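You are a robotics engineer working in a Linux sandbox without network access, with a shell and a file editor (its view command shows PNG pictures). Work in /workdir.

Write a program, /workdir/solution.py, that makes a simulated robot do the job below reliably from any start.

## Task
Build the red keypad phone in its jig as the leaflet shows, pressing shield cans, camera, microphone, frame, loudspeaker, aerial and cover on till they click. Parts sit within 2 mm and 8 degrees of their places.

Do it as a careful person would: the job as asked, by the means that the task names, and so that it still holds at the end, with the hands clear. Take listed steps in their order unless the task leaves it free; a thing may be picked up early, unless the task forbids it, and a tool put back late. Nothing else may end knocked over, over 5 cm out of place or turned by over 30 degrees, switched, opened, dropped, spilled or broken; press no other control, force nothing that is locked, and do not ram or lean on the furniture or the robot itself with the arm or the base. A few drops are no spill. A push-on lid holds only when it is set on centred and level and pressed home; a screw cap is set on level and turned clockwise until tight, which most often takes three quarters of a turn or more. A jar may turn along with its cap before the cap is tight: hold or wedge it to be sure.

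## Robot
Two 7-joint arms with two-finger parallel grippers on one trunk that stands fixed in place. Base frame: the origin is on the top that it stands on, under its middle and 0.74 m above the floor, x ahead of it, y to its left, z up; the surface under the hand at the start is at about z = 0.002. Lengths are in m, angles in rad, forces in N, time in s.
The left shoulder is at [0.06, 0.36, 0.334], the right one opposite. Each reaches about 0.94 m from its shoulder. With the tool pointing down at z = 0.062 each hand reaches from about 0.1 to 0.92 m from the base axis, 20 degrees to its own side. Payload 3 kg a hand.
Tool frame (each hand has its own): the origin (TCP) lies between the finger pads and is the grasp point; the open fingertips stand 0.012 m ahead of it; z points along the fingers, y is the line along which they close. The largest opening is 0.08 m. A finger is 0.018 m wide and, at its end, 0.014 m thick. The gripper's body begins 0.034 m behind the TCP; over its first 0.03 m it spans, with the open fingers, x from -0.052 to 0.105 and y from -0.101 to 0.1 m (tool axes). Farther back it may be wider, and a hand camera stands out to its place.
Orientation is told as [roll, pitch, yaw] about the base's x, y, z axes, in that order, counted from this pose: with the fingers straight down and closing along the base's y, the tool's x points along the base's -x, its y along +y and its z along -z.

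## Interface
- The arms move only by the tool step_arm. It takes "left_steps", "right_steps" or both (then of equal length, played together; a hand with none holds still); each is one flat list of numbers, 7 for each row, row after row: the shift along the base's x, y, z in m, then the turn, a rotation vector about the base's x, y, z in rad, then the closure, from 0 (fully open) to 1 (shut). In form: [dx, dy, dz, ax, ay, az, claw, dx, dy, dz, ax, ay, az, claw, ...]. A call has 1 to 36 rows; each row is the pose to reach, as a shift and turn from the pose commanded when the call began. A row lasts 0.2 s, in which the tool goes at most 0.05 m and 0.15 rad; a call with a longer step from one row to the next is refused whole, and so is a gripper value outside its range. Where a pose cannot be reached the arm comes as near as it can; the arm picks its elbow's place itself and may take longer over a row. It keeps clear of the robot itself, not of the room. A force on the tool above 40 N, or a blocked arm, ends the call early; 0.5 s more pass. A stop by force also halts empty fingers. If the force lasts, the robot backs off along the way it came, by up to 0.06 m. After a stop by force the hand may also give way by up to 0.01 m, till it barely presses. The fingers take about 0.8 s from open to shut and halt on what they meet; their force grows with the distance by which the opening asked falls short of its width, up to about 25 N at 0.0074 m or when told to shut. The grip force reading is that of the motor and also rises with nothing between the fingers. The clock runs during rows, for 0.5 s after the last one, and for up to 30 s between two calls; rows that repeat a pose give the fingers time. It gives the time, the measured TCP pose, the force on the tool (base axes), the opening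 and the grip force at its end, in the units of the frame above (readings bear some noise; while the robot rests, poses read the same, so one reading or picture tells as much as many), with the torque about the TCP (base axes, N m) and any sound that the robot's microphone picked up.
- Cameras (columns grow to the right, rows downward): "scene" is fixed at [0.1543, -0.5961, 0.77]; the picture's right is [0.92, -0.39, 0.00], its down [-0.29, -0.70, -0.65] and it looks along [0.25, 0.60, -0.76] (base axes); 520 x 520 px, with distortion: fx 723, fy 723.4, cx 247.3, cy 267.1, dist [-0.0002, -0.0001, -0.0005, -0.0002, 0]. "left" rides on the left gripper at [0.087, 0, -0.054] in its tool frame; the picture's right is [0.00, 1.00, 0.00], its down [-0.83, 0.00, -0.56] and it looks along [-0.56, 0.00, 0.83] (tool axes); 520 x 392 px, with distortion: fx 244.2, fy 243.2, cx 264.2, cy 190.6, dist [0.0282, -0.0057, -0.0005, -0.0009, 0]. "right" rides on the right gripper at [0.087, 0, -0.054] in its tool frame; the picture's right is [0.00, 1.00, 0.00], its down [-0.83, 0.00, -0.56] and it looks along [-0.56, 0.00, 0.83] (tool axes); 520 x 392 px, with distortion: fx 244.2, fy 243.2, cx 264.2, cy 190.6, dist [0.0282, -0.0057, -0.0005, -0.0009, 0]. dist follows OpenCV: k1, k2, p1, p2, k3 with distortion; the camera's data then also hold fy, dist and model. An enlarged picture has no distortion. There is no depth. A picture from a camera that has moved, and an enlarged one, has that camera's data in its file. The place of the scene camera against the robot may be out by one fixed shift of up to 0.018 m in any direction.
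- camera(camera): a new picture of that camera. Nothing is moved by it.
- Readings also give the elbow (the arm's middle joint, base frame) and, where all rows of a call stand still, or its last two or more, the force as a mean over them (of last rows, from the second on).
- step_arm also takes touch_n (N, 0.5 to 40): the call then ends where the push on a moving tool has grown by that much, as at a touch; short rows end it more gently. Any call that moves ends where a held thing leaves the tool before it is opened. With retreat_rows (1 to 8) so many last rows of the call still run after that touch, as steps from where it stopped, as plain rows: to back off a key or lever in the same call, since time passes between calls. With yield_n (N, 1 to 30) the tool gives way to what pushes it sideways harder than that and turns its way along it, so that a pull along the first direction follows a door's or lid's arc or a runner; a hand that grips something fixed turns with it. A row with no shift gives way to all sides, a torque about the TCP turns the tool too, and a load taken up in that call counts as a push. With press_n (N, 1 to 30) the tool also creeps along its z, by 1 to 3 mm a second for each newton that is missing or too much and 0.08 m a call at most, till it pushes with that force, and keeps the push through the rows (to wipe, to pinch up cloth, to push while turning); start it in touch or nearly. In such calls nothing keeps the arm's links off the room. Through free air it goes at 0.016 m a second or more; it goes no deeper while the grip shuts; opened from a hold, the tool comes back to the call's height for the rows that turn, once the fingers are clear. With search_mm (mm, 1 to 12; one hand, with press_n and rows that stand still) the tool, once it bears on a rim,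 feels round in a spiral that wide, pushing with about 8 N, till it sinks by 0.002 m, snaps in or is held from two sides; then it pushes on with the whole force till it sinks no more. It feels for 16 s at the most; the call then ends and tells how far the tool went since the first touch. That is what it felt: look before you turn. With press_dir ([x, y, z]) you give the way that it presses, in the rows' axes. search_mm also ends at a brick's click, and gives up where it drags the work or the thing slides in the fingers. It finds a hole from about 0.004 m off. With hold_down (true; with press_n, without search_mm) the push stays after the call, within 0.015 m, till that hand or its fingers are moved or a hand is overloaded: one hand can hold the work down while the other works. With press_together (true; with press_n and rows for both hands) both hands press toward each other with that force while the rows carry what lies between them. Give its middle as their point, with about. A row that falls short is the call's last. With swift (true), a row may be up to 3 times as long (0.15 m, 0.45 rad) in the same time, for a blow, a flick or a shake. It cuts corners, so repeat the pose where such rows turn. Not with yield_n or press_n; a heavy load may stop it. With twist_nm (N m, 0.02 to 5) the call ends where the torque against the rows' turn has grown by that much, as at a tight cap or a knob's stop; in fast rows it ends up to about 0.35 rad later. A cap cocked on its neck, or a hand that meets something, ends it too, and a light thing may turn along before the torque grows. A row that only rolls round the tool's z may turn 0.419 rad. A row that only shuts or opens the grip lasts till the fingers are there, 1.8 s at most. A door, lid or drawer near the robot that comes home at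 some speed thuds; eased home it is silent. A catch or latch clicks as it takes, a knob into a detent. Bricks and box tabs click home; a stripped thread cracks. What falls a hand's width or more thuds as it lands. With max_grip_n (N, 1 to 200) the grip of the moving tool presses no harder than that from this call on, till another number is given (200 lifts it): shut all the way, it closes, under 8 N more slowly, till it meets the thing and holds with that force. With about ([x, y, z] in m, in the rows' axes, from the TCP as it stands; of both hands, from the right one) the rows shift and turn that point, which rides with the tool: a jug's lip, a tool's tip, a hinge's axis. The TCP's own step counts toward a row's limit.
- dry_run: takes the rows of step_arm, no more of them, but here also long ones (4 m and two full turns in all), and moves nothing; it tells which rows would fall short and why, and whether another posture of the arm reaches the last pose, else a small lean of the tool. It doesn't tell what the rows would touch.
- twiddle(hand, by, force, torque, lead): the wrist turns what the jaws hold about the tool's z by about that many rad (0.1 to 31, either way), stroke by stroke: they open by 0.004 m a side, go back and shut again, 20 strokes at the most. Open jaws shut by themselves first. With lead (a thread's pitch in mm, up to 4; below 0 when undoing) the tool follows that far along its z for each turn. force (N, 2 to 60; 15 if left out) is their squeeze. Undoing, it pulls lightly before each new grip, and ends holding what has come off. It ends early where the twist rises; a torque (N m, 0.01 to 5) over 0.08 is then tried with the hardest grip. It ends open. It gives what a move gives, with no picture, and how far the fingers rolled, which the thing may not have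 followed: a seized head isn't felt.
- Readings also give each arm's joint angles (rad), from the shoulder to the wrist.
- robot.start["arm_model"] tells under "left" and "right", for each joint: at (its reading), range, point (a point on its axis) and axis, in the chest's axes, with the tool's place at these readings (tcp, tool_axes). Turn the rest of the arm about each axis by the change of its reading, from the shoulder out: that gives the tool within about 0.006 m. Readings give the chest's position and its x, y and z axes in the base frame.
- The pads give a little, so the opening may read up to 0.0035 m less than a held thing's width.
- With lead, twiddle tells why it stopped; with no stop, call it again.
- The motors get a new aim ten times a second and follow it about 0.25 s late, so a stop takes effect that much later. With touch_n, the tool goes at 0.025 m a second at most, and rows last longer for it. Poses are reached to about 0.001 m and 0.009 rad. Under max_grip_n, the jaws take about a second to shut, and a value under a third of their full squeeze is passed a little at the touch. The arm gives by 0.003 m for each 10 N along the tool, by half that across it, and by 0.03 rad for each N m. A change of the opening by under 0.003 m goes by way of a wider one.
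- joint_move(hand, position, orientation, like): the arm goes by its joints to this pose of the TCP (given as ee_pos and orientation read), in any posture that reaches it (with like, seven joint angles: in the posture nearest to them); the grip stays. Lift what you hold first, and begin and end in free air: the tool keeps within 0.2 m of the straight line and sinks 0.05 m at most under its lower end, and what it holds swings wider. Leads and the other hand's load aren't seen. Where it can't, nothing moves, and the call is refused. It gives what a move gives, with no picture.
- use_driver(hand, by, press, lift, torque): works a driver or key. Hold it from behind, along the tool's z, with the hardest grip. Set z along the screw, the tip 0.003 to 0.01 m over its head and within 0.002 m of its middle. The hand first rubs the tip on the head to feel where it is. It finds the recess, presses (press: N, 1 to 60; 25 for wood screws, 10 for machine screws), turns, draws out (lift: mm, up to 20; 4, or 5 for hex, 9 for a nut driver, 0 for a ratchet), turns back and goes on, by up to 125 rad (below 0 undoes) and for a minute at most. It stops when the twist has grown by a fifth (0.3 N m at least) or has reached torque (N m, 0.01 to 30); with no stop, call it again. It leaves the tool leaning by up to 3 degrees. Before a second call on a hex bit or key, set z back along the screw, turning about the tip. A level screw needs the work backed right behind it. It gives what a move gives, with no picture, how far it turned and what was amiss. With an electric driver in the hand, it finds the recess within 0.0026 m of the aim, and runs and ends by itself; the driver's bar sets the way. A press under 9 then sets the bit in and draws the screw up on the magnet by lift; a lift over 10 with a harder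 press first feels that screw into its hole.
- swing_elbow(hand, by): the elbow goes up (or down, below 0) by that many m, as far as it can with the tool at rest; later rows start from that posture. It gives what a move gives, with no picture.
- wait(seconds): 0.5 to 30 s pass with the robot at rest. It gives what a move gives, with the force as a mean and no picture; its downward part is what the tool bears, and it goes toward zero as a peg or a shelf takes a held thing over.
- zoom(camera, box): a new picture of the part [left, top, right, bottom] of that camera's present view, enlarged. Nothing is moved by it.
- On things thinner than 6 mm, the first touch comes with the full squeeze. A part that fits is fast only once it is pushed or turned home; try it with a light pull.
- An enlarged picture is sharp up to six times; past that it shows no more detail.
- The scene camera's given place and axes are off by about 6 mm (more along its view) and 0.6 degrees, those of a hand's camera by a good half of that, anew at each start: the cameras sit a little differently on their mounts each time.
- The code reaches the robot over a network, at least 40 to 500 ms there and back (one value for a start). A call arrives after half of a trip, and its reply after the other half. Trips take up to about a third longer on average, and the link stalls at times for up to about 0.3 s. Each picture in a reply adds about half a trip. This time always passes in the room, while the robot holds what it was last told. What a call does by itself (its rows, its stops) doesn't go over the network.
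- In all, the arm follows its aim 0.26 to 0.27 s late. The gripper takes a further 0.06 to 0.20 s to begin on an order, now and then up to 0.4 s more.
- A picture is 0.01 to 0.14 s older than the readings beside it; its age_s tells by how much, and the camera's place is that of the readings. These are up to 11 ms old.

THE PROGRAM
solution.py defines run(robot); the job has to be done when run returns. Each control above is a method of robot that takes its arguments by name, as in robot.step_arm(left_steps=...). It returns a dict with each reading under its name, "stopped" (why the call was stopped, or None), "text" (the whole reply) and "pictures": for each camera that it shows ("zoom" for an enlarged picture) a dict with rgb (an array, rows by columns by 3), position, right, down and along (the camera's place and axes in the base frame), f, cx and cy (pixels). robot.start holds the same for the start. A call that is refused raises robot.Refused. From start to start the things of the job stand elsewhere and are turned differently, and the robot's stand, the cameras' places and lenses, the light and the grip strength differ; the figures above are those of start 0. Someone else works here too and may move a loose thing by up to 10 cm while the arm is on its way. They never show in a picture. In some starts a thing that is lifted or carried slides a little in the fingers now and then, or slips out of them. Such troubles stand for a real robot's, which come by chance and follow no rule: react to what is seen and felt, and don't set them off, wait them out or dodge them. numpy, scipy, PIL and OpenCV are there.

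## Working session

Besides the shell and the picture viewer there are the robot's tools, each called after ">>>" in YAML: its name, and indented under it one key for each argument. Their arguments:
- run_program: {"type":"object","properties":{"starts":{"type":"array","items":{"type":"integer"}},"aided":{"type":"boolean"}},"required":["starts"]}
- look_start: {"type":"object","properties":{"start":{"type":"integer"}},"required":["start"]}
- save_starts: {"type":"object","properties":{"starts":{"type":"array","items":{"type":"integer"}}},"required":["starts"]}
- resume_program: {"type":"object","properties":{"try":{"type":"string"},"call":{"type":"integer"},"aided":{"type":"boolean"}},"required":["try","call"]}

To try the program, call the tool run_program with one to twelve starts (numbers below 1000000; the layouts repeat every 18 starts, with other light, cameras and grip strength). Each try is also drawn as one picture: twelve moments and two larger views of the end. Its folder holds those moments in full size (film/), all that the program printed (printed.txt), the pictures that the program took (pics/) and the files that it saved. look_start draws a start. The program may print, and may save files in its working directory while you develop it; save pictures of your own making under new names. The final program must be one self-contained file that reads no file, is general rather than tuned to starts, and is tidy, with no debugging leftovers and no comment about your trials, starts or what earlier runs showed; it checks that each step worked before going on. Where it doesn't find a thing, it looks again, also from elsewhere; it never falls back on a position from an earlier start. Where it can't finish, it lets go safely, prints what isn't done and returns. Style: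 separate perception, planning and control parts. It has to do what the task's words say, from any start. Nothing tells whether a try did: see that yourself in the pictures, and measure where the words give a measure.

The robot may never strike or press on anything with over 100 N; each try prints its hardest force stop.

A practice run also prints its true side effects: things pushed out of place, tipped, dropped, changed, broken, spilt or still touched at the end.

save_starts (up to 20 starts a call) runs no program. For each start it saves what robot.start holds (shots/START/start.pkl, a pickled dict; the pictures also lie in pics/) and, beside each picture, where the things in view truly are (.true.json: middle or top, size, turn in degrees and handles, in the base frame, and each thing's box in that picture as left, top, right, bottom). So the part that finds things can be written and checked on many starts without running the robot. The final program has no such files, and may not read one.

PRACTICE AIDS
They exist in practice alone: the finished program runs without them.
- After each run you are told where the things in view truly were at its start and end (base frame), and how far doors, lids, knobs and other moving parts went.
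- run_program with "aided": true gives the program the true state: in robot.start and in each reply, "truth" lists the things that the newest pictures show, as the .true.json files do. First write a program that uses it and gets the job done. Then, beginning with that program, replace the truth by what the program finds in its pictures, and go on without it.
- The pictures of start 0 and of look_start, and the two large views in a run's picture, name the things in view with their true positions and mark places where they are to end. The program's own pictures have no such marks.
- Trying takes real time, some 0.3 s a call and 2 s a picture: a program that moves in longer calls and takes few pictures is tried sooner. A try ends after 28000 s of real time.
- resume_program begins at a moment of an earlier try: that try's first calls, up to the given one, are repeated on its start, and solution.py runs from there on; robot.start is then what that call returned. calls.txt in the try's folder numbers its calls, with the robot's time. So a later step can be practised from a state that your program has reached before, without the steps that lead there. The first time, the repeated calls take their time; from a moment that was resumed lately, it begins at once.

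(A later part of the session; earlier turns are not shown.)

```bash
cd /workdir && cat src/h_job.py
```

```text
# ======================================================================================
# The job
# ======================================================================================

WALLS = (425.0, 525.0)  # the far and the left wall are no nearer than this to the jig's middle
LEAFLET = 170.0  # nor is the leaflet's foot
STEEP_VIEW, SIDE_VIEW = (205, 0.17), (115, 0.7)  # the camera's height over a thing, and its angle to the vertical


class Builder:
    def __init__(self, robot):
        self.link, self.room, self.bench = Link(robot), Room(), Bench()
        self.arms = Arms(self.link, self.room)

    # ---------------------------------------------------------------- looking round

    def assume_room(self, far_wall, left_wall, leaflet):
        slope = LEAFLET_SLOPE * (self.room.ground[..., 0] - leaflet)
        self.room.furnish(far_wall, left_wall, np.clip(slope, 0, TALLEST))

    def overview(self, x, y):
        """A wide picture of the bench round the spot, and enlarged ones."""
        choice = station(self.arms.free(), x, y)
        if choice is None:
            raise Trouble("no hand gets to a place to look from")
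        hand = self.arms.use(choice[0])
        hand.set_opening(FULL_OPENING)
        hand.go(choice[1])
        return hand.overview()

    @staticmethod
    def sheet(tiles):
        return Sheet(tiles, tiles[0].camera[:3, 3] + [10, 0, 0], np.array([220, 300]), 0.55)

    def survey(self):
        """Finds the jig, looks at the whole bench, calibrates the cameras, and finds all that lies there."""
        left, right = (hand.tool[1, 3] for hand in self.arms.hands)
        for hand in self.arms.hands:
            hand.shift((min(0, 400 - hand.tool[0, 3]), 0, 380 - hand.tool[2, 3]))
        self.assume_room(690, max(left + 150, 530), 430)
        self.arms.choose_parking((300, (left + right) / 2))
        looks = []
        for aside in (50, -200, 250, 50):
            look = self.attempt(self.overview, 250, (left + right) / 2 + aside)
            looks += [look] if look else []
            if look and self.bench.find_jig([self.sheet(look[1])]):
                break
        else:
            raise Trouble("the jig is not to be seen")
        x, y = self.bench.jig.pose[:2, 3]
        self.assume_room(x + WALLS[0], y + WALLS[1], x + LEAFLET)
        self.arms.choose_parking((x, y))
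        looks += filter(None, [self.attempt(self.overview, x + dx, y + dy) for dx, dy in STATIONS[:-1]])
        for hand in sorted(self.arms.hands, key=lambda hand: hand.reluctance):
            self.calibrate(hand)
        self.bench.take_stock([self.sheet(tiles) for _, tiles in looks])
        self.bench.ground = Ground([wide for wide, _ in looks])
        heights = self.bench.ground.tall_things(self.bench.things(), self.room.ground)
        self.room.furnish(x + WALLS[0], y + WALLS[1], heights)
        return True

    def look_at_jig(self, hand, T):
        self.arms.use(hand).go(T)
        if not len(hand.eye.blues):
            hand.zoom(PICTURE / 2, 1)
        return hand.look(self.bench.jig.pose[:3, 3] + 10 * UP, 75)

    def calibrate(self, hand):
        jig = self.bench.jig
        self.arms.free()
        views = list(filter(None, [self.attempt(self.look_at_jig, hand, T) for T in calibration_poses(hand, jig)]))
        result = calibrate(jig.model, jig.pose, views) if len(views) > 2 else None
        log("calibrated", hand.side, len(views), result and (desc(result.pose), "sup %.2f" % result.support), (inverse(NOMINAL_MOUNT) @ hand.eye.mount)[:3, 3], 1000 * rotvec(inverse(NOMINAL_MOUNT) @ hand.eye.mount), "%.4f" % hand.eye.focal_gain, np.std(hand.eye.differences or [[0]], axis=0)[:3])
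        keep("calibration_" + hand.side, views, jig=jig.pose)
        if result and result.support > 0.5:
            jig.pose = result.pose
        else:
            self.arms.unfit.append(hand)
            hand.reluctance += 20

    def search(self, part):
        """Takes the next lead for a part that is not where it was thought to be, or looks for new ones."""
        if part.leads:
            part.pose = part.leads.pop(0)
            return
        middle = self.bench.jig.pose[:2, 3]
        near = middle if part.pose is None else part.pose[:2, 3]
        sheets = []
        for spot in sorted(middle + np.array(STATIONS), key=lambda spot: np.linalg.norm(spot - near)):
            look = self.attempt(self.overview, *spot)
            if look:
                sheets.insert(0, self.sheet(look[1]))
                if self.bench.find_part(part, sheets[:1], 0.5):
                    return
        if not self.bench.find_part(part, sheets, 0.2):
            raise Trouble(f"the {part.name} is not to be seen")

    # ---------------------------------------------------------------- measuring

    @staticmethod
    def look_from(hand, point, yaw, height, slant, unlike=None):
        T = vantage(hand, point, yaw, height, slant, unlike)
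        if T is None:
            raise Trouble(f"the {hand.side} hand cannot look there")
        hand.go(T)

    @staticmethod
    def look_at(hand, part, T, spare=3.0):
        return hand.look(apply(T, (0, 0, part.model.size[2] / 2)), min(1.1 * part.model.radius + spare, 70 + spare))

    def pin_down(self, part, hand, yaw):
        """Measures a loose part from two sides. Returns the pictures; None if they do not show it clearly."""
        model, thought = part.model, part.pose
        yaw += (0, 1.6, -1.6)[part.misses % 3]
        hand.set_opening(FULL_OPENING)
        self.look_from(hand, thought[:3, 3], yaw, STEEP_VIEW[0], max(STEEP_VIEW[1], model.radius / 260))
        views = [self.look_at(hand, part, thought, 14)]
        as_thought = fit(model, thought, views)
        leads = sightings(model, [close_sheet(views[0], model, thought, 16)], thought[2, 3])
        merit, T = max([(as_thought.score**3, as_thought.pose), *leads], key=lambda lead: lead[0])
        log("   steep %.2f" % as_thought.score**3, ["%.2f" % score for score, _ in leads], desc(inverse(thought) @ T))
        keep("steep_" + part.name, views[:merit < 0.3], T=thought)
        score = 0.0
        if merit > 0.12:
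            T = model.turned_to(T, yaw_of(thought))
            self.look_from(hand, T[:3, 3], yaw, *SIDE_VIEW, unlike=views[0])
            views.append(self.look_at(hand, part, T, 10))
            cover = self.bench.neighbours(part, T)
            result = measure(model, T, views, cover)
            score = result.score
            log("   found", desc(result.pose), "sup %.2f like %.2f" % (result.support, result.likeness))
            keep("found_" + part.name, views, T=T, result=result.pose)
            if score > 0.6 - 0.07 * part.doubts:
                levels = part.rest, np.median(self.bench.heights_under(part, result.pose))
                part.pose = model.turned_to(laid_flat(model, result.pose, views, levels, cover), yaw_of(thought))
                part.misses, part.doubts, part.leads = 0, 0, []
                return views
        part.misses += 1
        part.doubts = (part.doubts + 1) % 3 if score > 0.25 + 0.15 * part.doubts else 0
        if not part.doubts:
            self.search(part)
        return None

    def inspect(self, part):
        """Measures a part that has been let go at its place, and the parts that carry it. False if it is not there."""
        hand, looks = self.arms.working, []
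        hand.rise()
        hand.set_opening(FULL_OPENING)
        for height, slant in (SIDE_VIEW, STEEP_VIEW):
            if looks or apart(hand.tool, part.place) > 45 or hand.tool[2, 3] > TRAVEL_HEIGHT + 10:
                self.look_from(hand, part.place[:3, 3], hand.yaw, height, slant, looks[0][0] if looks else None)
            looks.append([self.look_at(hand, part, part.place, 6)])
            if part.model.radius < 60:
                looks[-1].append(hand.look(raised(self.bench.jig.pose, 20)[:3, 3], 62))
        keep("set_" + part.name, [*looks[0], *looks[1]], place=part.place, cover=[(p.name, p.pose) for p in self.bench.parts if p.fitted])
        part.pose = part.place
        self.bench.measure_hosts(part, looks)
        result = measure(part.model, part.place, [looks[1][0], looks[0][0]], self.bench.neighbours(part, part.place))
        part.pose = result.pose if result.score > 0.35 else part.place
        log("   RESULT", part.name, (inverse(part.place) @ part.model.turned_to(result.pose, yaw_of(part.place)))[:3, 3], np.degrees(rotvec(inverse(part.place) @ part.model.turned_to(result.pose, yaw_of(part.place)))), "misfit %.2f %.2f" % misfit(part), "sup %.2f like %.2f" % (result.support, result.likeness))
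        return result.score > 0.35

    def in_hand(self, hand, part, held):
        """The part's pose in the tool's frame."""
        view = self.look_at(hand, part, hand.tool @ held)
        result = measure_held(part.model, view, held)
        log("   held", (inverse(held) @ result.pose)[:3, 3], np.degrees(rotvec(inverse(held) @ result.pose)), "sup %.2f" % result.support, "w %.2f" % hand.opening)
        keep("held_" + part.name, [view], held=held, result=result.pose)
        return result.pose

    # ---------------------------------------------------------------- handling

    def pick(self, part, grasp):
        """Grips and lifts the part; returns its pose in the tool's frame."""
        hand, tool = grasp.hand, grasp.tool_at(part.pose)
        part.failed_grasps.append(tool)
        hand.go(hover(tool), tool)
        hand.set_opening(grasp.opening)
        hand.move_near(backed(tool, 8))
        if not hand.settle(raised(tool, 1.3 * grasp.grounded), 0.6, 0.3 if 2 < part.model.patches[0].z < 4.2 else 0.6):
            raise Trouble(f"the fingers meet something beside the {part.name}")
        if grasp.grounded:
            hand.touch_down(1)
        view = self.look_at(hand, part, part.pose)
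        cover = self.bench.neighbours(part, part.pose)
        last = fit(part.model, part.pose, [view], 1.5, LEVEL, cover, part.pose)
        log("   before grip", (inverse(part.pose) @ last.pose)[:3, 3], "sup %.2f" % last.support, "F %.1f" % hand.push)
        if last.support < 0.4 or apart(last.pose, part.pose) > 1.6:
            keep("moved_" + part.name, [view], T=part.pose)
            raise Trouble(f"the {part.name} has moved")
        lying = last.pose
        held = inverse(grasp.hold) if grasp.opening > 80 else inverse(view.tool) @ lying @ flat(0, 0, 0, grasp.turn)
        hand.set_opening(grasp.width - grasp.squeeze, rows=8)
        hand.move_near(backed(hand.tool, 10))
        if not hand.holds(grasp.width, grasp.squeeze):
            raise Trouble(f"the {part.name} is not in the fingers")
        if part.tray and lying[2, 3] > 10 and not covers(self.bench.jig.model, self.bench.jig.pose, lying[:3, 3]):
            self.bench.stands.append((part.model, at_height(levelled(lying), 13.3 - part.model.size[2])))
        return held

    def lay(self, part, grasp, held, goal):
        """Carries the part to the goal and lets it go."""
        hand, things = grasp.hand, self.bench.things(but=[part])

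        def release():
            return release_pose(part, grasp, held, goal, things, self.bench.ground)

        load = np.vstack([part.model.rim(held)[::4], finger_points(grasp.width, grasp.width)[::40]])
        hand.planner.carry(load, carrying_height(things, load, (hand.tool, release())))
        try:
            hand.rise()
            held = self.in_hand(hand, part, held)
            hand.go(hover(release(), hand.planner.floor), release())
            hand.move_near(raised(release(), 5))
            held = self.in_hand(hand, part, held)
            if not any(hand.settle(raised(release(), spare), 0.3, 0.5) for spare in (0, 1.2, 2.4)):
                raise Trouble(f"the {part.name} meets something")
            log("   release at", (inverse(goal) @ release() @ held)[:3, 3], "F %.1f" % hand.push)
        finally:
            part.pose = hand.tool @ held @ flat(0, 0, 0, -grasp.turn)
        hand.set_opening(grasp.width + SPARE - 1)
        hand.planner.carry()
        hand.move_near(raised(hand.tool, 12))

    def carry(self, part, grasp, goal):
        """Takes the part to the goal. If that fails while it is still in the fingers, it is laid back."""
        origin = part.pose @ flat(0, 0, 0, grasp.turn)
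        held = self.pick(part, grasp)
        try:
            self.lay(part, grasp, held, goal)
        except Trouble:
            if grasp.hand.holds(grasp.width, grasp.squeeze):
                self.lay(part, grasp, held, origin)
            else:
                part.placed = misfit(part)[0] < 3
                self.bench.drop(part)
            raise
        part.failed_grasps.pop()

    def plan(self, part, goal, leaning=False):
        things = self.bench.things(but=[part])
        self.room.strew(things, self.bench.ground)
        return best_grasp(part, part.pose, goal, self.arms.free(), things, self.bench.ground, leaning)

    def plan_aside(self, part):
        """A grasp and a free place on the mat from which the part can be fitted."""
        things, ground, tried = self.bench.things(but=[part]), self.bench.ground, []
        if self.plan(part, None, leaning=True):
            for goal in free_places(part, part.place, self.bench.things(), ground, self.room):
                if len(tried) > 24:
                    break
                if all(apart(goal, T) > 50 or abs(wrap(yaw_of(goal) - yaw_of(T))) > 1 for T in tried):
                    tried.append(goal)
                    onward = best_grasp(part, goal, part.place, self.arms.free(), things, ground)
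                    grasp = onward and self.plan(part, goal, leaning=True)
                    if grasp:
                        return grasp, goal
        return None, None

    def move(self, part, aside=False):
        """Takes the part to its place, or else to the mat. Tells whether it has gone to its place."""
        views = None
        for _ in range(10):
            if part.pose is None:
                self.search(part)
            grasp, goal = None if aside else self.plan(part, part.mouth), part.mouth
            direct = grasp is not None
            if not direct:
                grasp, goal = self.plan_aside(part)
            log("  plan", part.name, desc(part.pose), "direct" if direct else "aside", grasp and (grasp.hand.side, grasp.grip.axis, "cost %.1f open %.0f turn %.0f" % (grasp.cost, grasp.opening, np.degrees(grasp.turn)), desc(grasp.hold @ grasp.skew @ FINGERS_DOWN)))
            if views and not grasp:
                return self.shove(part)
            if views and grasp.hand.eye is views[0].eye:
                self.arms.use(grasp.hand)
                self.carry(part, grasp, goal)
                return direct
            views = self.pin_down(part, *self.onlooker(part, grasp))
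        raise Trouble(f"the {part.name} cannot be pinned down")

    def onlooker(self, part, grasp):
        """The hand that is to measure the part, and its yaw."""
        if grasp:
            return self.arms.use(grasp.hand), yaw_of(grasp.tool_at(part.pose) @ FINGERS_DOWN)
        options = [(hand.reluctance, hand, vantage(hand, part.pose[:3, 3], 0.0, *SIDE_VIEW)) for hand in self.arms.free()]
        choice = cheapest([option for option in options if option[2] is not None])
        if choice is None:
            raise Trouble(f"the {part.name} is out of reach")
        return self.arms.use(choice[0]), yaw_of(choice[1] @ FINGERS_DOWN)

    def reach_for(self, choice, opening=0.0):
        """Brings the chosen hand to its pose."""
        if choice is None:
            raise Trouble("no hand gets there")
        hand, T = choice
        self.arms.use(hand).go(hover(T), T)
        hand.set_opening(opening)
        hand.move_near(T)
        return hand

    def shove(self, part):
        """Shifts a part that cannot be gripped where it lies. Tells whether it has gone to its place."""
        if lies_near_place(part):
            self.nudge(part)
            return True
        things = self.bench.things(but=[part])
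        goal = roomier_place(part, things, self.bench.ground)
        if goal is not None and not np.allclose(goal, levelled(part.pose), atol=0.05):
            log("  slide to", desc(goal))
            self.slide(part, goal)
            return False
        choice, shift = towing(part, self.arms.free(), things, self.bench.ground)
        log("  tow", choice and (choice[0].side, desc(choice[1] @ FINGERS_DOWN)), shift)
        if shift is None:
            raise Trouble(f"there is no way to grip the {part.name}")
        self.reach_for(choice, FULL_OPENING).drag(shift, 0.0)
        part.pose = shifted(part.pose, shift)
        return False

    def slide(self, part, goal, wiggle=0.0):
        """Slides the part to the goal under the shut fingers."""
        start = levelled(part.pose)
        spot = part.press.spot if part.press else (0, 0, part.model.size[2])
        hand = self.reach_for(fingertip_on(self.arms.free(), start @ pose(spot), np.argmax(part.model.size[:2])))
        hand.drag((goal[:3, 3] - start[:3, 3]) * [1, 1, 0], wrap(yaw_of(goal) - yaw_of(start)), wiggle)
        part.pose = goal

    def nudge(self, part):
        """Eases a part that lies on the rim of its pocket into it."""
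        part.pose = part.model.turned_to(part.pose, yaw_of(part.place))
        self.slide(part, part.place, wiggle=0.8)
        part.nudges, part.presses = part.nudges + 1, 0

    def press(self, part, check=True):
        """Presses the part home with the shut fingers, harder each time."""
        spot = raised(part.place, CLICK_RISE) @ pose(part.press.spot)
        hand = self.reach_for(fingertip_on(self.arms.free(), spot, part.press.axis))
        part.clicked = hand.press(part.press.force * (1 + part.presses / 2)) or not check
        part.presses = 0 if part.clicked else part.presses + 1
        hand.shift((0, 0, 8), pace=4)
        if not part.clicked:
            raise Trouble(f"the {part.name} has not clicked")

    def secure_host(self, part):
        """Presses the part's host home again if it has been heard to pop."""
        host = part.host
        if isinstance(host, Part) and host.press and (self.link.has_heard("pop") or not host.clicked):
            host.clicked = False
            self.press(host, check=host.presses < 2)

    def bring(self, part):
        """One step toward laying the part into its place."""
        if part.pose is None:
            self.search(part)
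        blocker = self.bench.blocker(part)
        if blocker:
            self.move(blocker, aside=True)
        else:
            part.placed, part.presses = self.move(part), 0

    def seat(self, part):
        """Checks a part that was let go at its place. Tells whether it lies well; if not, it is eased in or given up."""
        seen = self.inspect(part)
        if seen and lies_in_place(part) and part.presses < 2:
            return True
        part.placed = seen and lies_near_place(part) and part.nudges % 3 < 2
        if part.placed:
            self.nudge(part)
        else:
            part.nudges += seen
            print(f"the {part.name} has not gone into its place")
        return False

    def install(self, part):
        """One try at getting the part into its place. True once it is there."""
        if not part.placed:
            self.bring(part)
        if not part.placed:
            return False
        part.clicked = part.clicked or self.link.has_heard("snap") and part.press is not None
        if not part.clicked and not self.seat(part):
            return False
        self.secure_host(part)
        if part.press:
            if not part.clicked:
                self.press(part)
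            self.secure_host(part)
            if self.inspect(part) and misfit(part)[1] > CLICK_RISE - 0.3:
                self.press(part, check=False)
                self.secure_host(part)
        part.fitted = True
        part.pose = at_height(levelled(part.pose), part.place[2, 3])
        return True

    def attempt(self, step, *arguments):
        """Runs a step. If it runs into trouble, the hands let go and the result is None."""
        try:
            return step(*arguments)
        except Trouble as trouble:
            print(trouble)
            for hand in self.arms.hands:
                hand.let_go()
            return None

    def build(self):
        for part in self.bench.loose():
            log("==", part.name, "clock", self.link.reply["clock"])
            self.link.has_heard("snap")
            if not any(self.attempt(self.install, part) for _ in range(16)):
                return

    def finish(self):
        for hand in self.arms.hands:
            self.attempt(self.arms.park, hand)
        missing = [part.name for part in self.bench.loose()]
        print("Not fitted: " + ", ".join(missing) if missing else "The phone is built.")
        log("clock", self.link.reply["clock"])


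def run(robot):
    builder = Builder(robot)
    if builder.attempt(builder.survey):
        builder.build()
    builder.finish()
```

```bash
cd /workdir && cat src/a_base.py src/b_parts.py src/d_find.py
```

```text
"""Builds the red keypad phone in its jig.

Lengths are in millimetres and angles in radians; only the calls to the robot use metres.
Sections: geometry, part models, perception, planning, control, the job.
"""
import itertools
from dataclasses import dataclass, field, replace

import cv2
import numpy as np
from scipy.ndimage import binary_opening, distance_transform_edt, gaussian_filter1d, label, map_coordinates
from scipy.optimize import least_squares
from scipy.sparse.csgraph import dijkstra
from scipy.spatial.transform import Rotation

# ======================================================================================
# Geometry: poses are 4 x 4 matrices
# ======================================================================================

UP = np.array([0.0, 0.0, 1.0])
FINGERS_DOWN = np.diag([-1.0, 1.0, -1.0, 1.0])


def pose(position=(0, 0, 0), turn=(0, 0, 0)):
    """Pose from a position and a rotation vector."""
    T = np.eye(4)
    T[:3, :3] = cv2.Rodrigues(np.array(turn, float))[0]
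    T[:3, 3] = position
    return T


def flat(x, y, z=0.0, yaw=0.0):
    return pose((x, y, z), (0, 0, yaw))


def inverse(T):
    out = np.eye(4)
    out[:3, :3] = T[:3, :3].T
    out[:3, 3] = -T[:3, :3].T @ T[:3, 3]
    return out


def apply(T, points):
    return np.asarray(points, float) @ T[:3, :3].T + T[:3, 3]


def shifted(T, shift):
    """T moved along the base axes."""
    out = T.copy()
    out[:3, 3] += shift
    return out


def raised(T, height):
    return shifted(T, (0, 0, height))


def at_height(T, z):
    return raised(T, z - T[2, 3])


def rotvec(R):
    return Rotation.from_matrix(R[:3, :3]).as_rotvec()


def yaw_of(T):
    return np.arctan2(T[1, 0] - T[0, 1], T[0, 0] + T[1, 1])


def tilt_of(T):
    return np.arccos(np.clip(T[2, 2], -1, 1))


def levelled(T):
    return flat(*T[:3, 3], yaw_of(T))


def wrap(angle, period=2 * np.pi):
    return (angle + period / 2) % period - period / 2


def unit(v):
    return v / np.maximum(np.linalg.norm(v, axis=-1, keepdims=True), 1e-12)


def tool_down(x, y, z, yaw):
    return flat(x, y, z, yaw) @ FINGERS_DOWN


def levelled_tool(T):
    return levelled(T @ FINGERS_DOWN) @ FINGERS_DOWN


def between(A, B, share):
    """Pose on the straight way from A to B."""
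    T = pose(turn=share * rotvec(B[:3, :3] @ A[:3, :3].T)) @ A
    T[:3, 3] = A[:3, 3] + share * (B[:3, 3] - A[:3, 3])
    return T


# ======================================================================================
# The build, in the leaflet's order
# ======================================================================================

TABLE_TOP, MAT_TOP, TRAY_TOP = 0.0, 2.0, 6.0
CLICK_RISE = 1.5  # a part lies this much higher before it has clicked
ACROSS, ALONG = 0, 1  # the part's axis along which the fingers close


@dataclass
class Grip:
    axis: int
    tip: float  # height of the fingertips over the part's underside
    shifts: tuple = (0,)  # of the fingers along the gripped sides
    squeeze: float = 3.0


@dataclass
class Press:
    spot: tuple  # on the part
    axis: int
    force: float  # the most that it bears, in newtons


@dataclass(eq=False)
class Thing:
    name: str
    model: Model
    rest: float = MAT_TOP  # the usual height of its underside
    pose: np.ndarray = None
    leads: list = field(default_factory=list)  # further places where it may be

    @property
    def place(self):
        return self.pose


@dataclass(eq=False)
class Part(Thing):
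    host: Thing = None
    seat: tuple = None  # in the host's frame
    grips: list = None
    press: Press = None
    tray: Thing = None
    placed: bool = False  # let go at its place
    clicked: bool = False
    fitted: bool = False  # seen to be home
    presses: int = 0  # since it was last set down
    nudges: int = 0
    misses: int = 0  # looks in a row that did not show it clearly
    doubts: int = 0  # such looks at the place where it is now thought to be
    failed_grasps: list = field(default_factory=list)

    @property
    def place(self):
        """Where it belongs."""
        fitted = isinstance(self.host, Part) and self.host.fitted
        return levelled(self.host.pose if fitted else self.host.place) @ flat(*self.seat)

    @property
    def mouth(self):
        """Where it is let go."""
        return raised(self.place, CLICK_RISE - 0.7 if self.press else 0)


def phone_kit():
    """The jig, the two trays and the parts."""
    jig = Thing("jig", jig_model())
    wide, small = Thing("wide tray", tray_model(236)), Thing("small tray", tray_model(186))
    parts = []

    def add(name, model, tray, host, seat, grips, press=None, on_stand=13.1):
        parts.append(Part(name, model, on_stand if tray else MAT_TOP, None, [], host, seat, grips, press, tray))
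        return parts[-1]

    spread = (0, -15, 15, -30, 30)
    shell = add("front shell", shell_model(), None, jig, (0, 0, 10), [Grip(ACROSS, 1.5, spread)])
    add("earpiece", earpiece_model(), small, shell, (0, 54.3, 1.7), [Grip(ACROSS, 0.6, (-4.8, 4.8))])
    add("display", display_model(), wide, shell, (0, 17.1, 1.9), [Grip(ALONG, 0.7), Grip(ACROSS, 0.5)])
    add("keypad", keypad_model(), wide, shell, (0, -38.5, 0.2), [Grip(ACROSS, 2.7), Grip(ALONG, 2.7)])
    board = add("circuit board", board_model(), wide, shell, (0, 0, 5.0), [Grip(ACROSS, -0.5, spread[:3])])
    add("small shield can", can_model(15, 13, 2.6), small, board, (13.5, 29, 1.1),
        [Grip(ALONG, 0.4), Grip(ACROSS, 0.4)], Press((0, 0, 2.4), ALONG, 14), on_stand=11.3)
    add("large shield can", can_model(24, 20, 2.6), None, board, (-9, 29, 1.1),
        [Grip(ALONG, 0.5, (0, -5, 5)), Grip(ACROSS, 0.5, (0, -5, 5))], Press((0, 0, 2.4), ALONG, 14))
    add("microphone", microphone_model(), small, board, (14, -53, 1.1),
        [Grip(ACROSS, 0, (5, -5)), Grip(ALONG, 0, (5, -5))], Press((0, 0, 2.3), ACROSS, 12))
    add("camera", camera_model(), small, board, (0, 50, 1.1),
        [Grip(ACROSS, 1), Grip(ALONG, 1)], Press((0, 0, 5.7), ACROSS, 12))
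    frame = add("inner frame", frame_model(), None, board, (0, 0, 1.1),
                [Grip(ACROSS, 2.5, spread)], Press((0, -1, 3.8), ACROSS, 18))
    add("aerial", aerial_model(), small, frame, (0, -54.7, 3.8),
        [Grip(ALONG, 1.6), Grip(ACROSS, 1.6)], Press((0, 0, 4.1), ACROSS, 5))
    add("vibration motor", motor_model(), small, frame, (14.7, 20, 3.8), [Grip(ALONG, 0.4)])
    add("loudspeaker", loudspeaker_model(), small, frame, (-8, 26, 3.8),
        [Grip(ALONG, 1.6), Grip(ACROSS, 1.6)], Press((0, 0, 5.3), ALONG, 10))
    add("SIM card", sim_model(), small, frame, (0, -22, 2.6),
        [Grip(ALONG, -1.2, squeeze=2), Grip(ACROSS, -3, squeeze=2)])
    add("torch", torch_model(), small, frame, (15, 54, 3.8), [Grip(ACROSS, 2.8), Grip(ALONG, 2.8)])
    add("earphone jack", jack_model(), small, frame, (-15.4, 52.4, 3.8), [Grip(ACROSS, 2.5), Grip(ALONG, 2.5)])
    add("battery", battery_model(), None, frame, (0, -19.1, 3.8), [Grip(ACROSS, 3.3), Grip(ALONG, 3.3)])
    add("back cover", cover_model(), None, shell, (0, 0, 7.5),
        [Grip(ACROSS, 4, spread)], Press((0, 0, 10.7), ALONG, 25))
    return jig, [wide, small], parts


# ======================================================================================
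# Perception: searching for a model anywhere in the pictures from one camera place
# ======================================================================================


class Sheet:
    """The pictures from one camera place, laid out on a level plane. Rows run along y, columns along x."""

    PLANE = 10.0
    DIRECTIONS = 8

    def __init__(self, views, middle, half_size, cell):
        self.views, self.cell, self.eye = views, cell, views[0].camera[:3, 3]
        self.corner = np.array(middle[:2]) - half_size
        size = np.ceil(2 * np.broadcast_to(half_size, 2) / cell / 8).astype(int) * 8
        self.image, self.valid = np.zeros((*size[::-1], 3), np.float32), np.zeros(size[::-1], bool)
        corners = np.float32([(0, 0), (size[0], 0), size, (0, size[1])]) / 4 + np.float32(size) * 3 / 8
        coarse = self.ground(np.moveaxis(np.mgrid[3.5:size[1]:8, 3.5:size[0]:8][::-1], 0, -1))
        for view in views:
            seen = np.kron(view.sees(coarse, margin=6), np.ones((8, 8), bool))
            warp = cv2.getPerspectiveTransform(corners, np.float32(view.project(self.ground(corners))))
            self.image[seen] = cv2.warpPerspective(view.image, warp, tuple(map(int, size)), borderMode=cv2.BORDER_REPLICATE,
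                                                   flags=cv2.INTER_LINEAR | cv2.WARP_INVERSE_MAP)[seen]
            self.valid |= seen
        self.levels = {}

    def ground(self, cells):
        xy = self.corner + cells * self.cell
        return np.concatenate([xy, np.full((*xy.shape[:-1], 1), self.PLANE)], axis=-1)

    def level(self, shrink):
        """The sheet at a coarser scale, and per direction how clear an edge lies at or next to each cell."""
        if shrink not in self.levels:
            image = cv2.resize(self.image, None, fx=1 / shrink, fy=1 / shrink, interpolation=cv2.INTER_AREA)
            valid = cv2.erode(np.uint8(self.valid[::shrink, ::shrink]), np.ones((3, 3)))
            gx, gy = (cv2.Sobel(image, cv2.CV_32F, k, 1 - k, scale=1 / 8) for k in (1, 0))
            xx, xy, yy = ((a * b).sum(-1) for a, b in ((gx, gx), (gx, gy), (gy, gy)))
            edges = []
            for angle in np.arange(self.DIRECTIONS) * 2 * np.pi / self.DIRECTIONS:
                along = (xx - yy) * np.float32(np.cos(angle)) + 2 * xy * np.float32(np.sin(angle))
                edge = np.maximum(along / (xx + yy + 0.045**2), 0) * valid
                edges.append(np.uint8(40 * edge + 60 * cv2.dilate(edge, np.ones((3, 3)))))
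            self.levels[shrink] = image, valid, edges
        return self.levels[shrink]

    def maps(self, model, cells_per_radius):
        """The scale that suits the model, and at that scale the maps of edges and of the model's colours."""
        shrink = int(np.clip(2 ** np.round(np.log2(model.radius / cells_per_radius / self.cell)), 1, 8))
        image, valid, edges = self.level(shrink)
        return shrink, edges, [np.uint8(100 * colour_match(image, shade) * valid) for shade in model.template[3]]

    def direction(self, normals):
        angles = np.arctan2(normals[..., 1], normals[..., 0])
        return np.round(angles / np.pi * self.DIRECTIONS).astype(int) % self.DIRECTIONS

    def search(self, model, rest, count):
        """The likeliest level poses of a thing whose underside is at about the height rest, with their scores."""
        shrink, edges, faces = self.maps(model, 22)
        rows, columns = edges[0].shape
        top = rest + model.patches[0].z
        scale = (self.eye[2] - self.PLANE) / (self.eye[2] - top) / self.cell / shrink
        pad = int(model.radius * scale) + 2
        edges, faces = ([np.pad(m, pad).astype(np.uint16) for m in maps] for maps in (edges, faces))
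        points, normals, spots, _, shade_of = model.template

        def total(maps, which, offsets):
            sums = np.zeros((rows, columns), np.uint16)
            for k, (x, y) in zip(which, np.round(offsets[:, :2] * scale).astype(int) + pad):
                sums += maps[k][y:y + rows, x:x + columns]
            return sums.astype(np.float32) / (100 * len(which))

        period = 2 * np.pi / model.symmetry if model.symmetry else 1e-3
        best, yaws = np.zeros((2, rows, columns), np.float32)
        for yaw in np.linspace(0, period, int(period * model.radius * scale / 2.2) + 1, endpoint=False):
            turn = flat(0, 0, 0, yaw)
            score = total(edges, self.direction(apply(turn, normals)), apply(turn, points))
            score *= total(faces, shade_of, apply(turn, spots))
            yaws[score > best] = yaw
            np.maximum(best, score, out=best)
        found = []
        for _ in range(count):
            row, column = np.unravel_index(best.argmax(), best.shape)
            ray = self.ground(np.array([column, row]) * shrink + (shrink - 1) / 2) - self.eye
            middle = self.eye + ray * (top - self.eye[2]) / ray[2]
            found.append((float(best[row, column]), flat(*middle[:2], rest, yaws[row, column])))
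            cv2.circle(best, (int(column), int(row)), int(0.6 * model.radius * scale) + 1, 0, -1)
        return found

    def rate(self, model, maps, turns, places):
        """Scores for many poses, given as rotation matrices (n, 3, 3) and positions (n, 3)."""
        shrink, edges, faces = maps
        points, normals, spots, _, shade_of = model.template

        def cells(local):
            rays = local @ turns.transpose(0, 2, 1) + (places - self.eye)[:, None]
            xy = self.eye[:2] + rays[..., :2] * (self.PLANE - self.eye[2]) / rays[..., 2:]
            return ((xy - self.corner) / self.cell + 0.5) / shrink

        def mean(layers, which, at):
            at = np.clip(at.astype(int), 0, np.array(layers[0].shape[::-1]) - 1)
            return np.array(layers)[which, at[..., 1], at[..., 0]].mean(1) / 100

        at = cells(points)
        along = cells(points + np.cross(UP, normals)) - at
        return mean(edges, self.direction(along[..., ::-1] * [1, -1]), at) * mean(faces, shade_of, cells(spots))


def close_sheet(view, model, T, spare):
    """A sheet of one picture, round a thing at T."""
    eye = view.camera[:3, 3]
    stretch = (eye[2] - Sheet.PLANE) / (eye[2] - T[2, 3] - model.size[2])
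    return Sheet([view], eye + stretch * (T[:3, 3] - eye), stretch * (model.radius + spare), model.radius / 44)


def hunt(model, T, views, cover=()):
    """The pose of a thing that may lie aslant near T, by trying many poses and narrowing down on the best."""
    random = np.random.default_rng(0)
    sheets = [close_sheet(view, model, T, 25) for view in views]
    ray = T[:3, 3] - sheets[0].eye
    spread = np.array([1.0, 1.0, 6.0, 0.35, 0.35, 0.15])
    guesses = random.normal(0, spread, (6000, 6)) + [0, 0, 3, 0, 0, 0]
    for detail, rounds in ((11, (0.4, 0.3, 0.2)), (22, (0.15, 0.1, 0.06))):
        maps = [sheet.maps(model, detail) for sheet in sheets]
        for share in rounds:
            turns = Rotation.from_rotvec(guesses[:, 3:]).as_matrix() @ T[:3, :3]
            places = T[:3, 3] + guesses[:, :3] + guesses[:, 2:3] * [*ray[:2] / ray[2], 0]
            places += model.size[2] * (T[:3, 2] - turns[:, :, 2])
            score = np.prod([sheet.rate(model, m, turns, places) for sheet, m in zip(sheets, maps)], axis=0)
            best = np.argsort(-score)[:150]
            guesses = np.vstack([guesses[best], np.repeat(guesses[best], 12, 0) + random.normal(0, share * spread, (1800, 6))])
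    fits = []
    for i in best[::25]:
        start = pose(places[i])
        start[:3, :3] = turns[i]
        fits.append(fit(model, fit(model, start, views, 1.0, FREE, cover).pose, views, 0.7, FREE, cover))
    return max(fits, key=lambda f: f.score)


def corner_likeness(model, T, view):
    """How well the corners show the thing's colour; it tells which way a cut corner points."""
    body = model.patches[0]
    pixels = view.project(apply(T, np.c_[0.92 * body.outline, np.full(len(body.outline), body.z)]))
    return float(colour_match(view.sample(pixels[None])[0], model.colours[0]).mean())


def measure(model, T, views, cover=()):
    """The pose of a thing near T from two pictures, the steeper one first."""
    result = resolve(model, T, views, cover)
    if model.symmetry == 1 and model.radius < 20:
        turned = fit(model, result.pose @ flat(0, 0, 0, np.pi), views, 0.7, FREE, cover)
        result = max(result, turned, key=lambda f: f.support + corner_likeness(model, f.pose, views[0]))
    if result.support < 0.65 and model.radius < 20:
        result = max(result, resolve(model, T @ flat(0, 0, 0, np.pi / 2), views, cover), key=lambda f: f.score)
    if result.support < 0.65:
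        result = max(result, hunt(model, T, views, cover), key=lambda f: f.score)
    return result


def laid_flat(model, T, views, levels, cover=()):
    """A pose that is level but for noise, fitted as level, and on one of the levels if it is near that."""
    if tilt_of(T) > max(0.025, 0.7 / model.radius):
        return T
    T = fit(model, levelled(T), views, 0.7, UPRIGHT, cover).pose
    rise = min(np.array(levels) - T[2, 3], key=abs)
    return fit(model, along_sight(T, views[-1], rise), views[-1:], 0.7, LEVEL, cover).pose if abs(rise) < 1 else T


def align(model, T, looks, cover):
    """Fits a thing of known height in the last picture of two looks, and shifts the looks till they agree on it."""
    fits = [fit(model, T, views[-1:], 1.5, LEVEL, cover) for views in looks]
    if any(result.support < 0.5 or result.visible < 0.08 for result in fits):
        return T
    agreed = between(fits[0].pose, fits[1].pose, 0.65)
    for result, views in zip(fits, looks):
        for view in views:
            view.tool = agreed @ inverse(result.pose) @ view.tool
    return agreed


def measure_held(model, view, held):
    """Fits a part in the fingers, in the tool's frame. As they close it may ride up, but hardly across."""
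    freedom = np.array([0.2, 1, 3, 0.1, 0.1, 0.3]) if model.radius < 25 else np.array([3, 3, 3, 0.05, 0.05, 0.1])
    fits = []
    for rise, reach in ((0, 1.5), (-1.5, 1.5), (1.5, 1.5), (0, 4)):
        fits.append(fit(model, view.tool @ pose((0, 0, rise)) @ held, [view], reach, freedom, axes=view.tool))
        if fits[-1].support > 0.7:
            break
    best = max(fits, key=lambda f: f.support)
    return replace(best, pose=inverse(view.tool) @ best.pose)
```

```bash
cd /workdir && cat src/d_survey.py src/g_hand.py
```

```text
# ======================================================================================
# Perception: the bench
# ======================================================================================

TALLEST, LEAFLET_SLOPE = 275.0, 1.38


def sightings(model, sheets, rest, enough=0.6):
    """The places where the pictures may show the thing, as (score, pose), the likeliest first."""
    found = []
    for sheet in list(sheets):
        for match, T in sheet.search(model, rest, 3):
            views = [view for view in sheet.views if view.sees(model.rim(T)).mean() > 0.1]
            if views and match > 0.25:
                result = fit(model, T, views, 1.5 + model.radius / 20)
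                found.append((match * result.score, result.pose))
        if any(score > enough for score, _ in found):
            sheets.insert(0, sheets.pop(sheets.index(sheet)))
            break
    return sorted(found, key=lambda sighting: -sighting[0])


def apart(A, B):
    return np.linalg.norm(A[:2, 3] - B[:2, 3])


def is_low(rgb):
    """Nothing tall on the bench is blue or green."""
    return is_green(rgb) | ((rgb[..., 2] > 1.6 * rgb[..., 0]) & (rgb[..., 2] > 60))


def beyond(model, T, points):
    """How far the points lie outside the thing's outline, seen from above; negative inside."""
    local = (points[..., :2] - T[:2, 3]) @ levelled(T)[:2, :2]
    return np.max(np.abs(local) - model.size[:2] / 2, axis=-1)


def covers(model, T, points, margin=0.0):
    return beyond(model, T, points) < margin


def top_of(model, T):
    return T[2, 3] + model.size[2] + model.radius * np.sin(tilt_of(T))


class Ground:
    """Where the mats lie, where they are bare, and what stands tall on them."""

    CELL = 2.5
    CORNER = np.array([0.0, -1000.0])
    SHAPE = (400, 800)

    def __init__(self, views):
        self.views = views
        xy = np.moveaxis(np.indices(self.SHAPE), 0, -1) * self.CELL + self.CORNER
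        self.points = np.dstack([xy, np.full(self.SHAPE, MAT_TOP)])
        self.blue, self.green = (self._large_areas(test) for test in (is_blue, is_green))
        self.blue_mat, self.green_mat = self._hull(self.blue), self._hull(self.green)

    def _large_areas(self, test):
        seen = np.any([view.shows(test, self.points) for view in self.views], axis=0)
        labels, _ = label(binary_opening(seen, iterations=2))
        return (labels > 0) & (np.bincount(labels.ravel())[labels] * self.CELL**2 > 9000)

    def _hull(self, cells):
        hull = np.zeros(self.SHAPE, np.uint8)
        if cells.any():
            cv2.fillConvexPoly(hull, cv2.convexHull(np.int32(np.argwhere(cells)[:, ::-1])), 1)
        return hull > 0

    def cell_of(self, points):
        cells = np.round((points[..., :2] - self.CORNER) / self.CELL).astype(int)
        return tuple(np.moveaxis(np.clip(cells, 0, np.array(self.SHAPE) - 1), -1, 0))

    def height_at(self, points):
        cells = self.cell_of(points)
        return MAT_TOP * (self.blue_mat[cells] | self.green_mat[cells])

    def tall_things(self, flat_things, where):
        """Heights at the points of all that hides the mats and is not known to be flat."""
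        blue_zone, green_zone = (np.maximum.accumulate(mat, axis=0) for mat in (self.blue_mat, self.green_mat))
        green_zone = np.maximum.accumulate(green_zone[:, ::-1], axis=1)[:, ::-1]
        hidden = (blue_zone | green_zone) & ~self.blue & ~self.green
        for model, T in flat_things:
            hidden &= ~covers(model, T, self.points, 6)
        hidden = binary_opening(hidden, iterations=4)
        ahead = np.cumsum(hidden, axis=0)
        depth = (ahead - np.maximum.accumulate(ahead * ~hidden, axis=0)) * self.CELL
        limit = np.where(blue_zone, np.minimum(LEAFLET_SLOPE * depth, TALLEST), TALLEST * hidden)
        heights = limit[self.cell_of(where)]
        for z in np.arange(TALLEST, 20, -15):
            points = np.dstack([where, np.full(heights.shape, z)])
            past = [view.shows(is_low, points) for view in self.views]
            heights[np.any(past, axis=0) & (heights > z)] = z
        return heights


class Bench:
    """What is known of the things on the bench."""

    def __init__(self):
        self.jig, self.trays, self.parts = phone_kit()
        self.ground = None
        self.stands = []  # the pedestals that the parts have left

    def loose(self):
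        return [part for part in self.parts if not part.fitted]

    def things(self, but=()):
        known = [thing for thing in [self.jig, *self.trays, *self.parts] if thing.pose is not None]
        return [(thing.model, thing.pose) for thing in known if thing not in but] + self.stands

    def neighbours(self, part, T):
        """The other parts that may hide some of this one at T."""
        return [(other.model, other.pose) for other in self.parts if other is not part and other.pose is not None
                and apart(other.pose, T) < other.model.radius + part.model.radius + 8]

    def find_jig(self, sheets):
        leads = sightings(self.jig.model, sheets, MAT_TOP)
        if leads and leads[0][0] > 0.4:
            self.jig.pose = self.jig.model.turned_to(leads[0][1], -np.pi / 2)
        return self.jig.pose is not None

    def find_part(self, part, sheets, least):
        """Takes the best sighting that is at least this good. Of poses that look alike, it keeps the part's own."""
        leads = [T for score, T in sightings(part.model, sheets, part.rest) if score > least]
        if leads:
            yaw = -np.pi / 2 if part.pose is None else yaw_of(part.pose)
            part.leads = [T for i, T in enumerate(leads) if all(apart(T, before) > 12 for before in leads[:i])][:4]
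            part.leads = [part.model.turned_to(T, yaw) for T in part.leads]
            part.pose = part.leads.pop(0)
        return bool(leads)

    def find_trays(self, sheets):
        for tray in self.trays:
            own = [part.pose[:3, 3] for part in self.loose() if part.tray is tray and part.pose is not None]
            leads = [(score * covers(tray.model, T, np.reshape(own, (-1, 3)), -8).sum(), T)
                     for score, T in sightings(tray.model, sheets, MAT_TOP, enough=1.0)]
            score, T = max(leads, key=lambda lead: lead[0], default=(0, None))
            if score > 0.2 * max(len(own), 1):
                tray.pose = tray.model.turned_to(T, -np.pi / 2)

    def take_stock(self, sheets):
        for part in self.parts:
            self.find_part(part, sheets, 0.25)
        self.find_trays(sheets)
        for part in self.parts:
            if part.pose is not None and part.tray and part.tray.pose is not None:
                part.pose = part.model.turned_to(part.pose, yaw_of(part.tray.pose))

    def blocker(self, part):
        """A loose part that lies on this one or on the jig."""
        for other in self.loose():
            if other is not part and other.pose is not None and other.model.radius < 40:
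                rim = other.model.rim(other.pose)
                on_part = other.model.radius < part.model.radius and covers(part.model, part.pose, rim, 3).any()
                if on_part or covers(self.jig.model, self.jig.pose, rim, -1).any():
                    return other
        return None

    def measure_hosts(self, part, looks):
        """Fits the parts that carry others anew, as they shift a little under each press."""
        if part.model.radius > 60:
            align(self.jig.model, self.jig.pose, looks, self.neighbours(self.jig, self.jig.pose) + [(part.model, part.place)])
            return
        part.host.pose = align(part.host.model, part.host.pose, looks, self.neighbours(part.host, part.host.pose))
        log("   host", part.host.name, desc(inverse(self.jig.pose) @ part.host.pose))
        for other in self.parts:
            if other.fitted and other.model.radius < 60:
                other.pose = other.place
            elif other.fitted and other is not part.host and any(guest.host is other for guest in self.loose()):
                result = fit(other.model, other.pose, [views[-1] for views in looks], 1.0, LEVEL, self.neighbours(other, other.pose))
                log("   host", other.name, desc(inverse(self.jig.pose) @ result.pose), "sup %.2f vis %.2f" % (result.support, result.visible))
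                if result.support > 0.5 and result.visible > 0.08:
                    other.pose = between(other.pose, result.pose, 0.6)

    def drop(self, part):
        """Takes a part that was lost in the air to lie on what is under it."""
        T = levelled(part.pose)
        part.pose = at_height(T, np.median(self.heights_under(part, T)))

    def heights_under(self, part, T):
        return depths_in(self.things(but=[part]), self.ground, part.model.rim(T) * [1, 1, 0])


def misfit(part):
    """How far the part's outline lies from its place: sideways, and upward."""
    T = part.model.turned_to(part.pose, yaw_of(part.place))
    off = part.model.rim(T) - part.model.rim(part.place)
    return np.linalg.norm(off.mean(0)[:2]) + part.model.radius * abs(wrap(yaw_of(T) - yaw_of(part.place))) / 2, off[:, 2].max()


def lies_in_place(part):
    """Whether the part is in its pocket, or, if it has yet to click, in the pocket's mouth."""
    sideways, up = misfit(part)
    slack = 0.25 * min(part.nudges, 2)
    return sideways < 1.7 and up < CLICK_RISE + 1.4 if part.press else max(sideways, up) < 1.2 + slack


def lies_near_place(part):
    sideways, up = misfit(part)
    return sideways < 3.5 and up < 5


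# ======================================================================================
# Control
# ======================================================================================

MOST_ROWS = 36
BLOCKED = 6.0  # newtons against the fingers where they should be free


class Trouble(Exception):
    """A step did not work; the job looks again and tries anew."""


class Refusal(Trouble):
    """The robot has not carried out a call."""


class Link:
    """Makes the calls to the robot, and keeps the latest readings and what was heard."""

    def __init__(self, robot):
        self.robot, self.reply, self.sounds = robot, robot.start, set()

    def call(self, control, **arguments):
        try:
            reply = getattr(self.robot, control)(**arguments)
        except self.robot.Refused as refusal:
            raise Refusal(f"{control} was refused: {refusal}") from None
        self.sounds.update(sound.strip() for sound in (reply.get("heard") or "").split(","))
        if "clock" in reply and "left_ee_pos" in reply:
            self.reply = reply
        return reply

    def has_heard(self, sound):
        """Whether the sound has come since this was last asked."""
        heard = sound in self.sounds
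        self.sounds.discard(sound)
        return heard


class Hand:
    """One arm with its gripper and camera."""

    def __init__(self, side, link, room):
        self.side, self.link = side, link
        chest = np.eye(4)
        chest[:3, :3] = Rotation.from_matrix(np.array(link.reply["chest axes"]).T).as_matrix()
        chest[:3, 3] = 1000 * np.array(link.reply["chest position"])
        scene_camera = 1000 * np.array(link.reply["pictures"]["scene"]["position"])
        self.planner = Planner(Kinematics(link.reply["arm_model"][side], chest), room, chest[:3, 3], scene_camera)
        self.eye = Eye()
        self.asked_opening = FULL_OPENING
        self.reluctance = 0.0  # to use this hand rather than the other
        self.swaying = False

    def reading(self, name):
        return np.array(self.link.reply[f"{self.side}_{name}"])

    @property
    def joints(self):
        return self.reading("joint angles")

    @property
    def tool(self):
        turn = Rotation.from_euler("xyz", self.reading("orientation")).as_rotvec()
        return pose(1000 * self.reading("ee_pos"), turn) @ FINGERS_DOWN

    @property
    def yaw(self):
        return yaw_of(self.tool @ FINGERS_DOWN)

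    @property
    def opening(self):
        return 1000 * float(self.reading("width"))

    @property
    def push(self):
        return float(self.reading("contact_force")[2])

    def rows(self, shifts, openings=None, yaws=0.0, **options):
        """Runs rows of shifts and turns from the present pose. Tells why it stopped, if it did."""
        openings = np.broadcast_to(self.asked_opening if openings is None else openings, len(shifts))
        turns = np.outer(np.broadcast_to(yaws, len(shifts)), UP)
        rows = np.c_[np.array(shifts) / 1000, turns, np.clip(1 - openings / FULL_OPENING, 0, 1)]
        self.asked_opening = openings[-1]
        return self.link.call("step_arm", **{f"{self.side}_steps": rows.ravel().tolist()}, **options)["stopped"]

    def shift(self, shift, pace=45.0, **options):
        """Moves in a straight line, by about the pace in each row."""
        count = min(int(np.linalg.norm(shift) / pace) + 1, MOST_ROWS)
        return self.rows(np.arange(1, count + 1)[:, None] / count * np.array(shift), **options)

    def set_opening(self, opening, rows=1):
        if abs(opening - self.asked_opening) > 0.5:
            self.rows(np.zeros((rows, 3)), np.linspace(self.opening, min(opening, FULL_OPENING), rows + 1)[1:])

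    def move_joints(self, T, like):
        """One even turn of the joints. False if the robot refuses it."""
        orientation = Rotation.from_matrix((T @ FINGERS_DOWN)[:3, :3]).as_euler("xyz")
        try:
            reply = self.link.call("joint_move", hand=self.side, position=(T[:3, 3] / 1000).tolist(),
                                   orientation=orientation.tolist(), like=np.array(like).tolist())
        except Refusal:
            log("refused")
            return False
        if reply["stopped"]:
            raise Trouble(reply["stopped"])
        return True

    def move_near(self, T):
        """A short move that keeps the arm's posture."""
        self.swaying = False
        if not self.move_joints(T, self.joints):
            stopped = self.shift(T[:3, 3] - self.tool[:3, 3], pace=5)
            if stopped:
                raise Trouble(stopped)

    def rise(self):
        if self.tool[2, 3] < self.planner.floor - 1.5:
            self.move_near(at_height(self.tool, self.planner.floor))

    def follow(self, goal, T=None, splits=3):
        """Turns the joints evenly to the goal, where the tool is at T. What is refused whole is tried in halves."""
        if self.move_joints(self.planner.kinematics.forward(goal)[2][0] if T is None else T, goal):
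            return True
        if not splits:
            self.planner.shun(goal)
        return splits and self.follow((self.joints + goal) / 2, None, splits - 1) and self.follow(goal, T, splits - 1)

    def go(self, *poses):
        """Travels to the first pose, in a posture from which the others can be reached."""
        if np.abs(poses[0] - self.tool)[:3, :3].max() < 0.1 and np.linalg.norm(poses[0][:3, 3] - self.tool[:3, 3]) < 2:
            return
        self.rise()
        self.swaying = True
        for _ in range(4):
            way = self.planner.way_to(self.joints, poses)
            if way is None:
                break
            if all(self.follow(q) for q in way[:-1]) and self.follow(way[-1], poses[0]):
                return
        raise Trouble(f"the {self.side} hand finds no way")

    def settle(self, T, sideways, upward):
        """Comes down to a near pose, anew until the arm lands within the tolerances. False if it meets something."""
        for attempt in range(7):
            self.move_near(raised(T, 2.5))
            if self.push < BLOCKED:
                self.move_near(T)
            if self.push >= BLOCKED:
                return False
            within = np.array([sideways, sideways, upward]) + 0.03 * attempt
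            if np.all(np.abs(self.tool - T)[:3, 3] < within + 0.2) and np.all(np.abs(self.steady_tool() - T)[:3, 3] < within):
                break
        return True

    def steady_tool(self):
        return self.zoom(PICTURE / 2, 6).tool

    def holds(self, width, squeeze):
        return width - squeeze + 0.7 < self.opening < width + 2.5 and self.reading("grasp_force") > 1.5

    def let_go(self):
        """Whatever went before: sets down what the fingers hold, and rises."""
        if len(self.planner.load) and self.reading("grasp_force") > 1.5:
            self.shift((0, 0, TIP - self.tool[2, 3]), pace=4, touch_n=3)
        self.planner.carry()
        if self.tool[2, 3] < TRAVEL_HEIGHT - 6:
            self.set_opening(min(self.opening + 4, FULL_OPENING))
            self.shift((0, 0, TRAVEL_HEIGHT - self.tool[2, 3]), pace=10)

    def press(self, most):
        """Presses down in small steps until the force is reached or a click is heard. Tells whether one was."""
        self.link.call("wait", seconds=0.5)
        idle = self.push
        for _ in range(20):
            self.rows([(0, 0, -0.45), (0, 0, -0.9), (0, 0, -0.9), (0, 0, -0.9)])
            log("    press z %.2f F %.1f" % (self.tool[2, 3] - TIP, self.push - idle))
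            if self.link.has_heard("snap"):
                return True
            if self.push - idle > most - 2:
                break
        return False

    def touch_down(self, force):
        """Sinks till the fingertips bear on what lies under them."""
        self.rows(np.zeros((8, 3)), press_n=force, press_dir=[0, 0, -1])
        log("    touch z %.2f F %.1f" % (self.tool[2, 3] - TIP, self.push))

    def drag(self, shift, turn, wiggle=0.0):
        """Bears lightly on what lies under the fingers, moves and turns with it, and lifts off."""
        self.touch_down(2)
        shares, angles = np.r_[np.linspace(0, 1, 22), np.ones(MOST_ROWS - 22)], np.linspace(0, 2 * np.pi, 10)
        shifts = np.outer(shares, shift)
        shifts[22:32, :2] += wiggle * np.c_[np.cos(angles), np.sin(angles)]
        self.rows(shifts, yaws=turn * shares**1.5, press_n=2, press_dir=[0, 0, -1])
        log("    drag z %.2f F %.1f" % (self.tool[2, 3] - TIP, self.push))
        self.shift((0, 0, 8), pace=4)

    def zoom(self, middle, power):
        if self.swaying:
            self.link.call("wait", seconds=0.5)
            self.swaying = False
        half = PICTURE / 2 / power
        middle = np.clip(middle, half, PICTURE - half)
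        box = np.clip(np.r_[middle - half, middle + half], 0, np.tile(PICTURE, 2))
        picture = self.link.call("zoom", camera=self.side, box=box.tolist())["pictures"]["zoom"]
        if power == 1:
            self.eye.balance(picture["rgb"])
        return View(picture, self.eye, self.eye.tool_pose(picture, self.tool), self.opening)

    def look(self, point, radius):
        """A picture of a ball round the point."""
        local = apply(inverse(self.tool @ self.eye.mount), point)
        middle = PICTURE / 2 + NOMINAL_FOCAL * local[:2] / local[2]
        return self.zoom(middle, np.clip(PICTURE[1] / 2 * local[2] / NOMINAL_FOCAL / (radius + 0.03 * local[2]), 1.05, 6))

    def overview(self):
        """The whole picture, and four enlarged ones that cover the bench below."""
        return self.zoom(PICTURE / 2, 1), [self.zoom(np.array(middle), 2.6)
                                           for middle in itertools.product((166, 358), (76, 218))]


class Arms:
    """Both hands. One works while the other waits out of the way."""

    def __init__(self, link, room):
        self.hands = [Hand(side, link, room) for side in ("left", "right")]
        self.unfit, self.parking, self.working = [], {}, None

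    def other(self, hand):
        return self.hands[hand is self.hands[0]]

    def choose_parking(self, work):
        for hand in self.hands:
            hand.planner.other = NOBODY
            self.parking[hand] = parking(hand, work)

    def free(self):
        """The hands, for planning as if each had the other one parked."""
        for hand in self.hands:
            other = self.other(hand)
            hand.planner.other = other.planner.body(self.parking[other][1])
        return self.hands

    def park(self, hand):
        other, T = self.other(hand), self.parking[hand][0]
        hand.planner.other = other.planner.body(other.joints)
        if np.linalg.norm(T[:3, 3] - hand.tool[:3, 3]) > 20:
            hand.go(T)

    def use(self, hand):
        other = self.other(hand)
        self.park(other)
        hand.planner.other = other.planner.body(other.joints)
        self.working = hand
        hand.reluctance, other.reluctance = 0.0, 1.5 + 20 * (other in self.unfit)
        return hand
```

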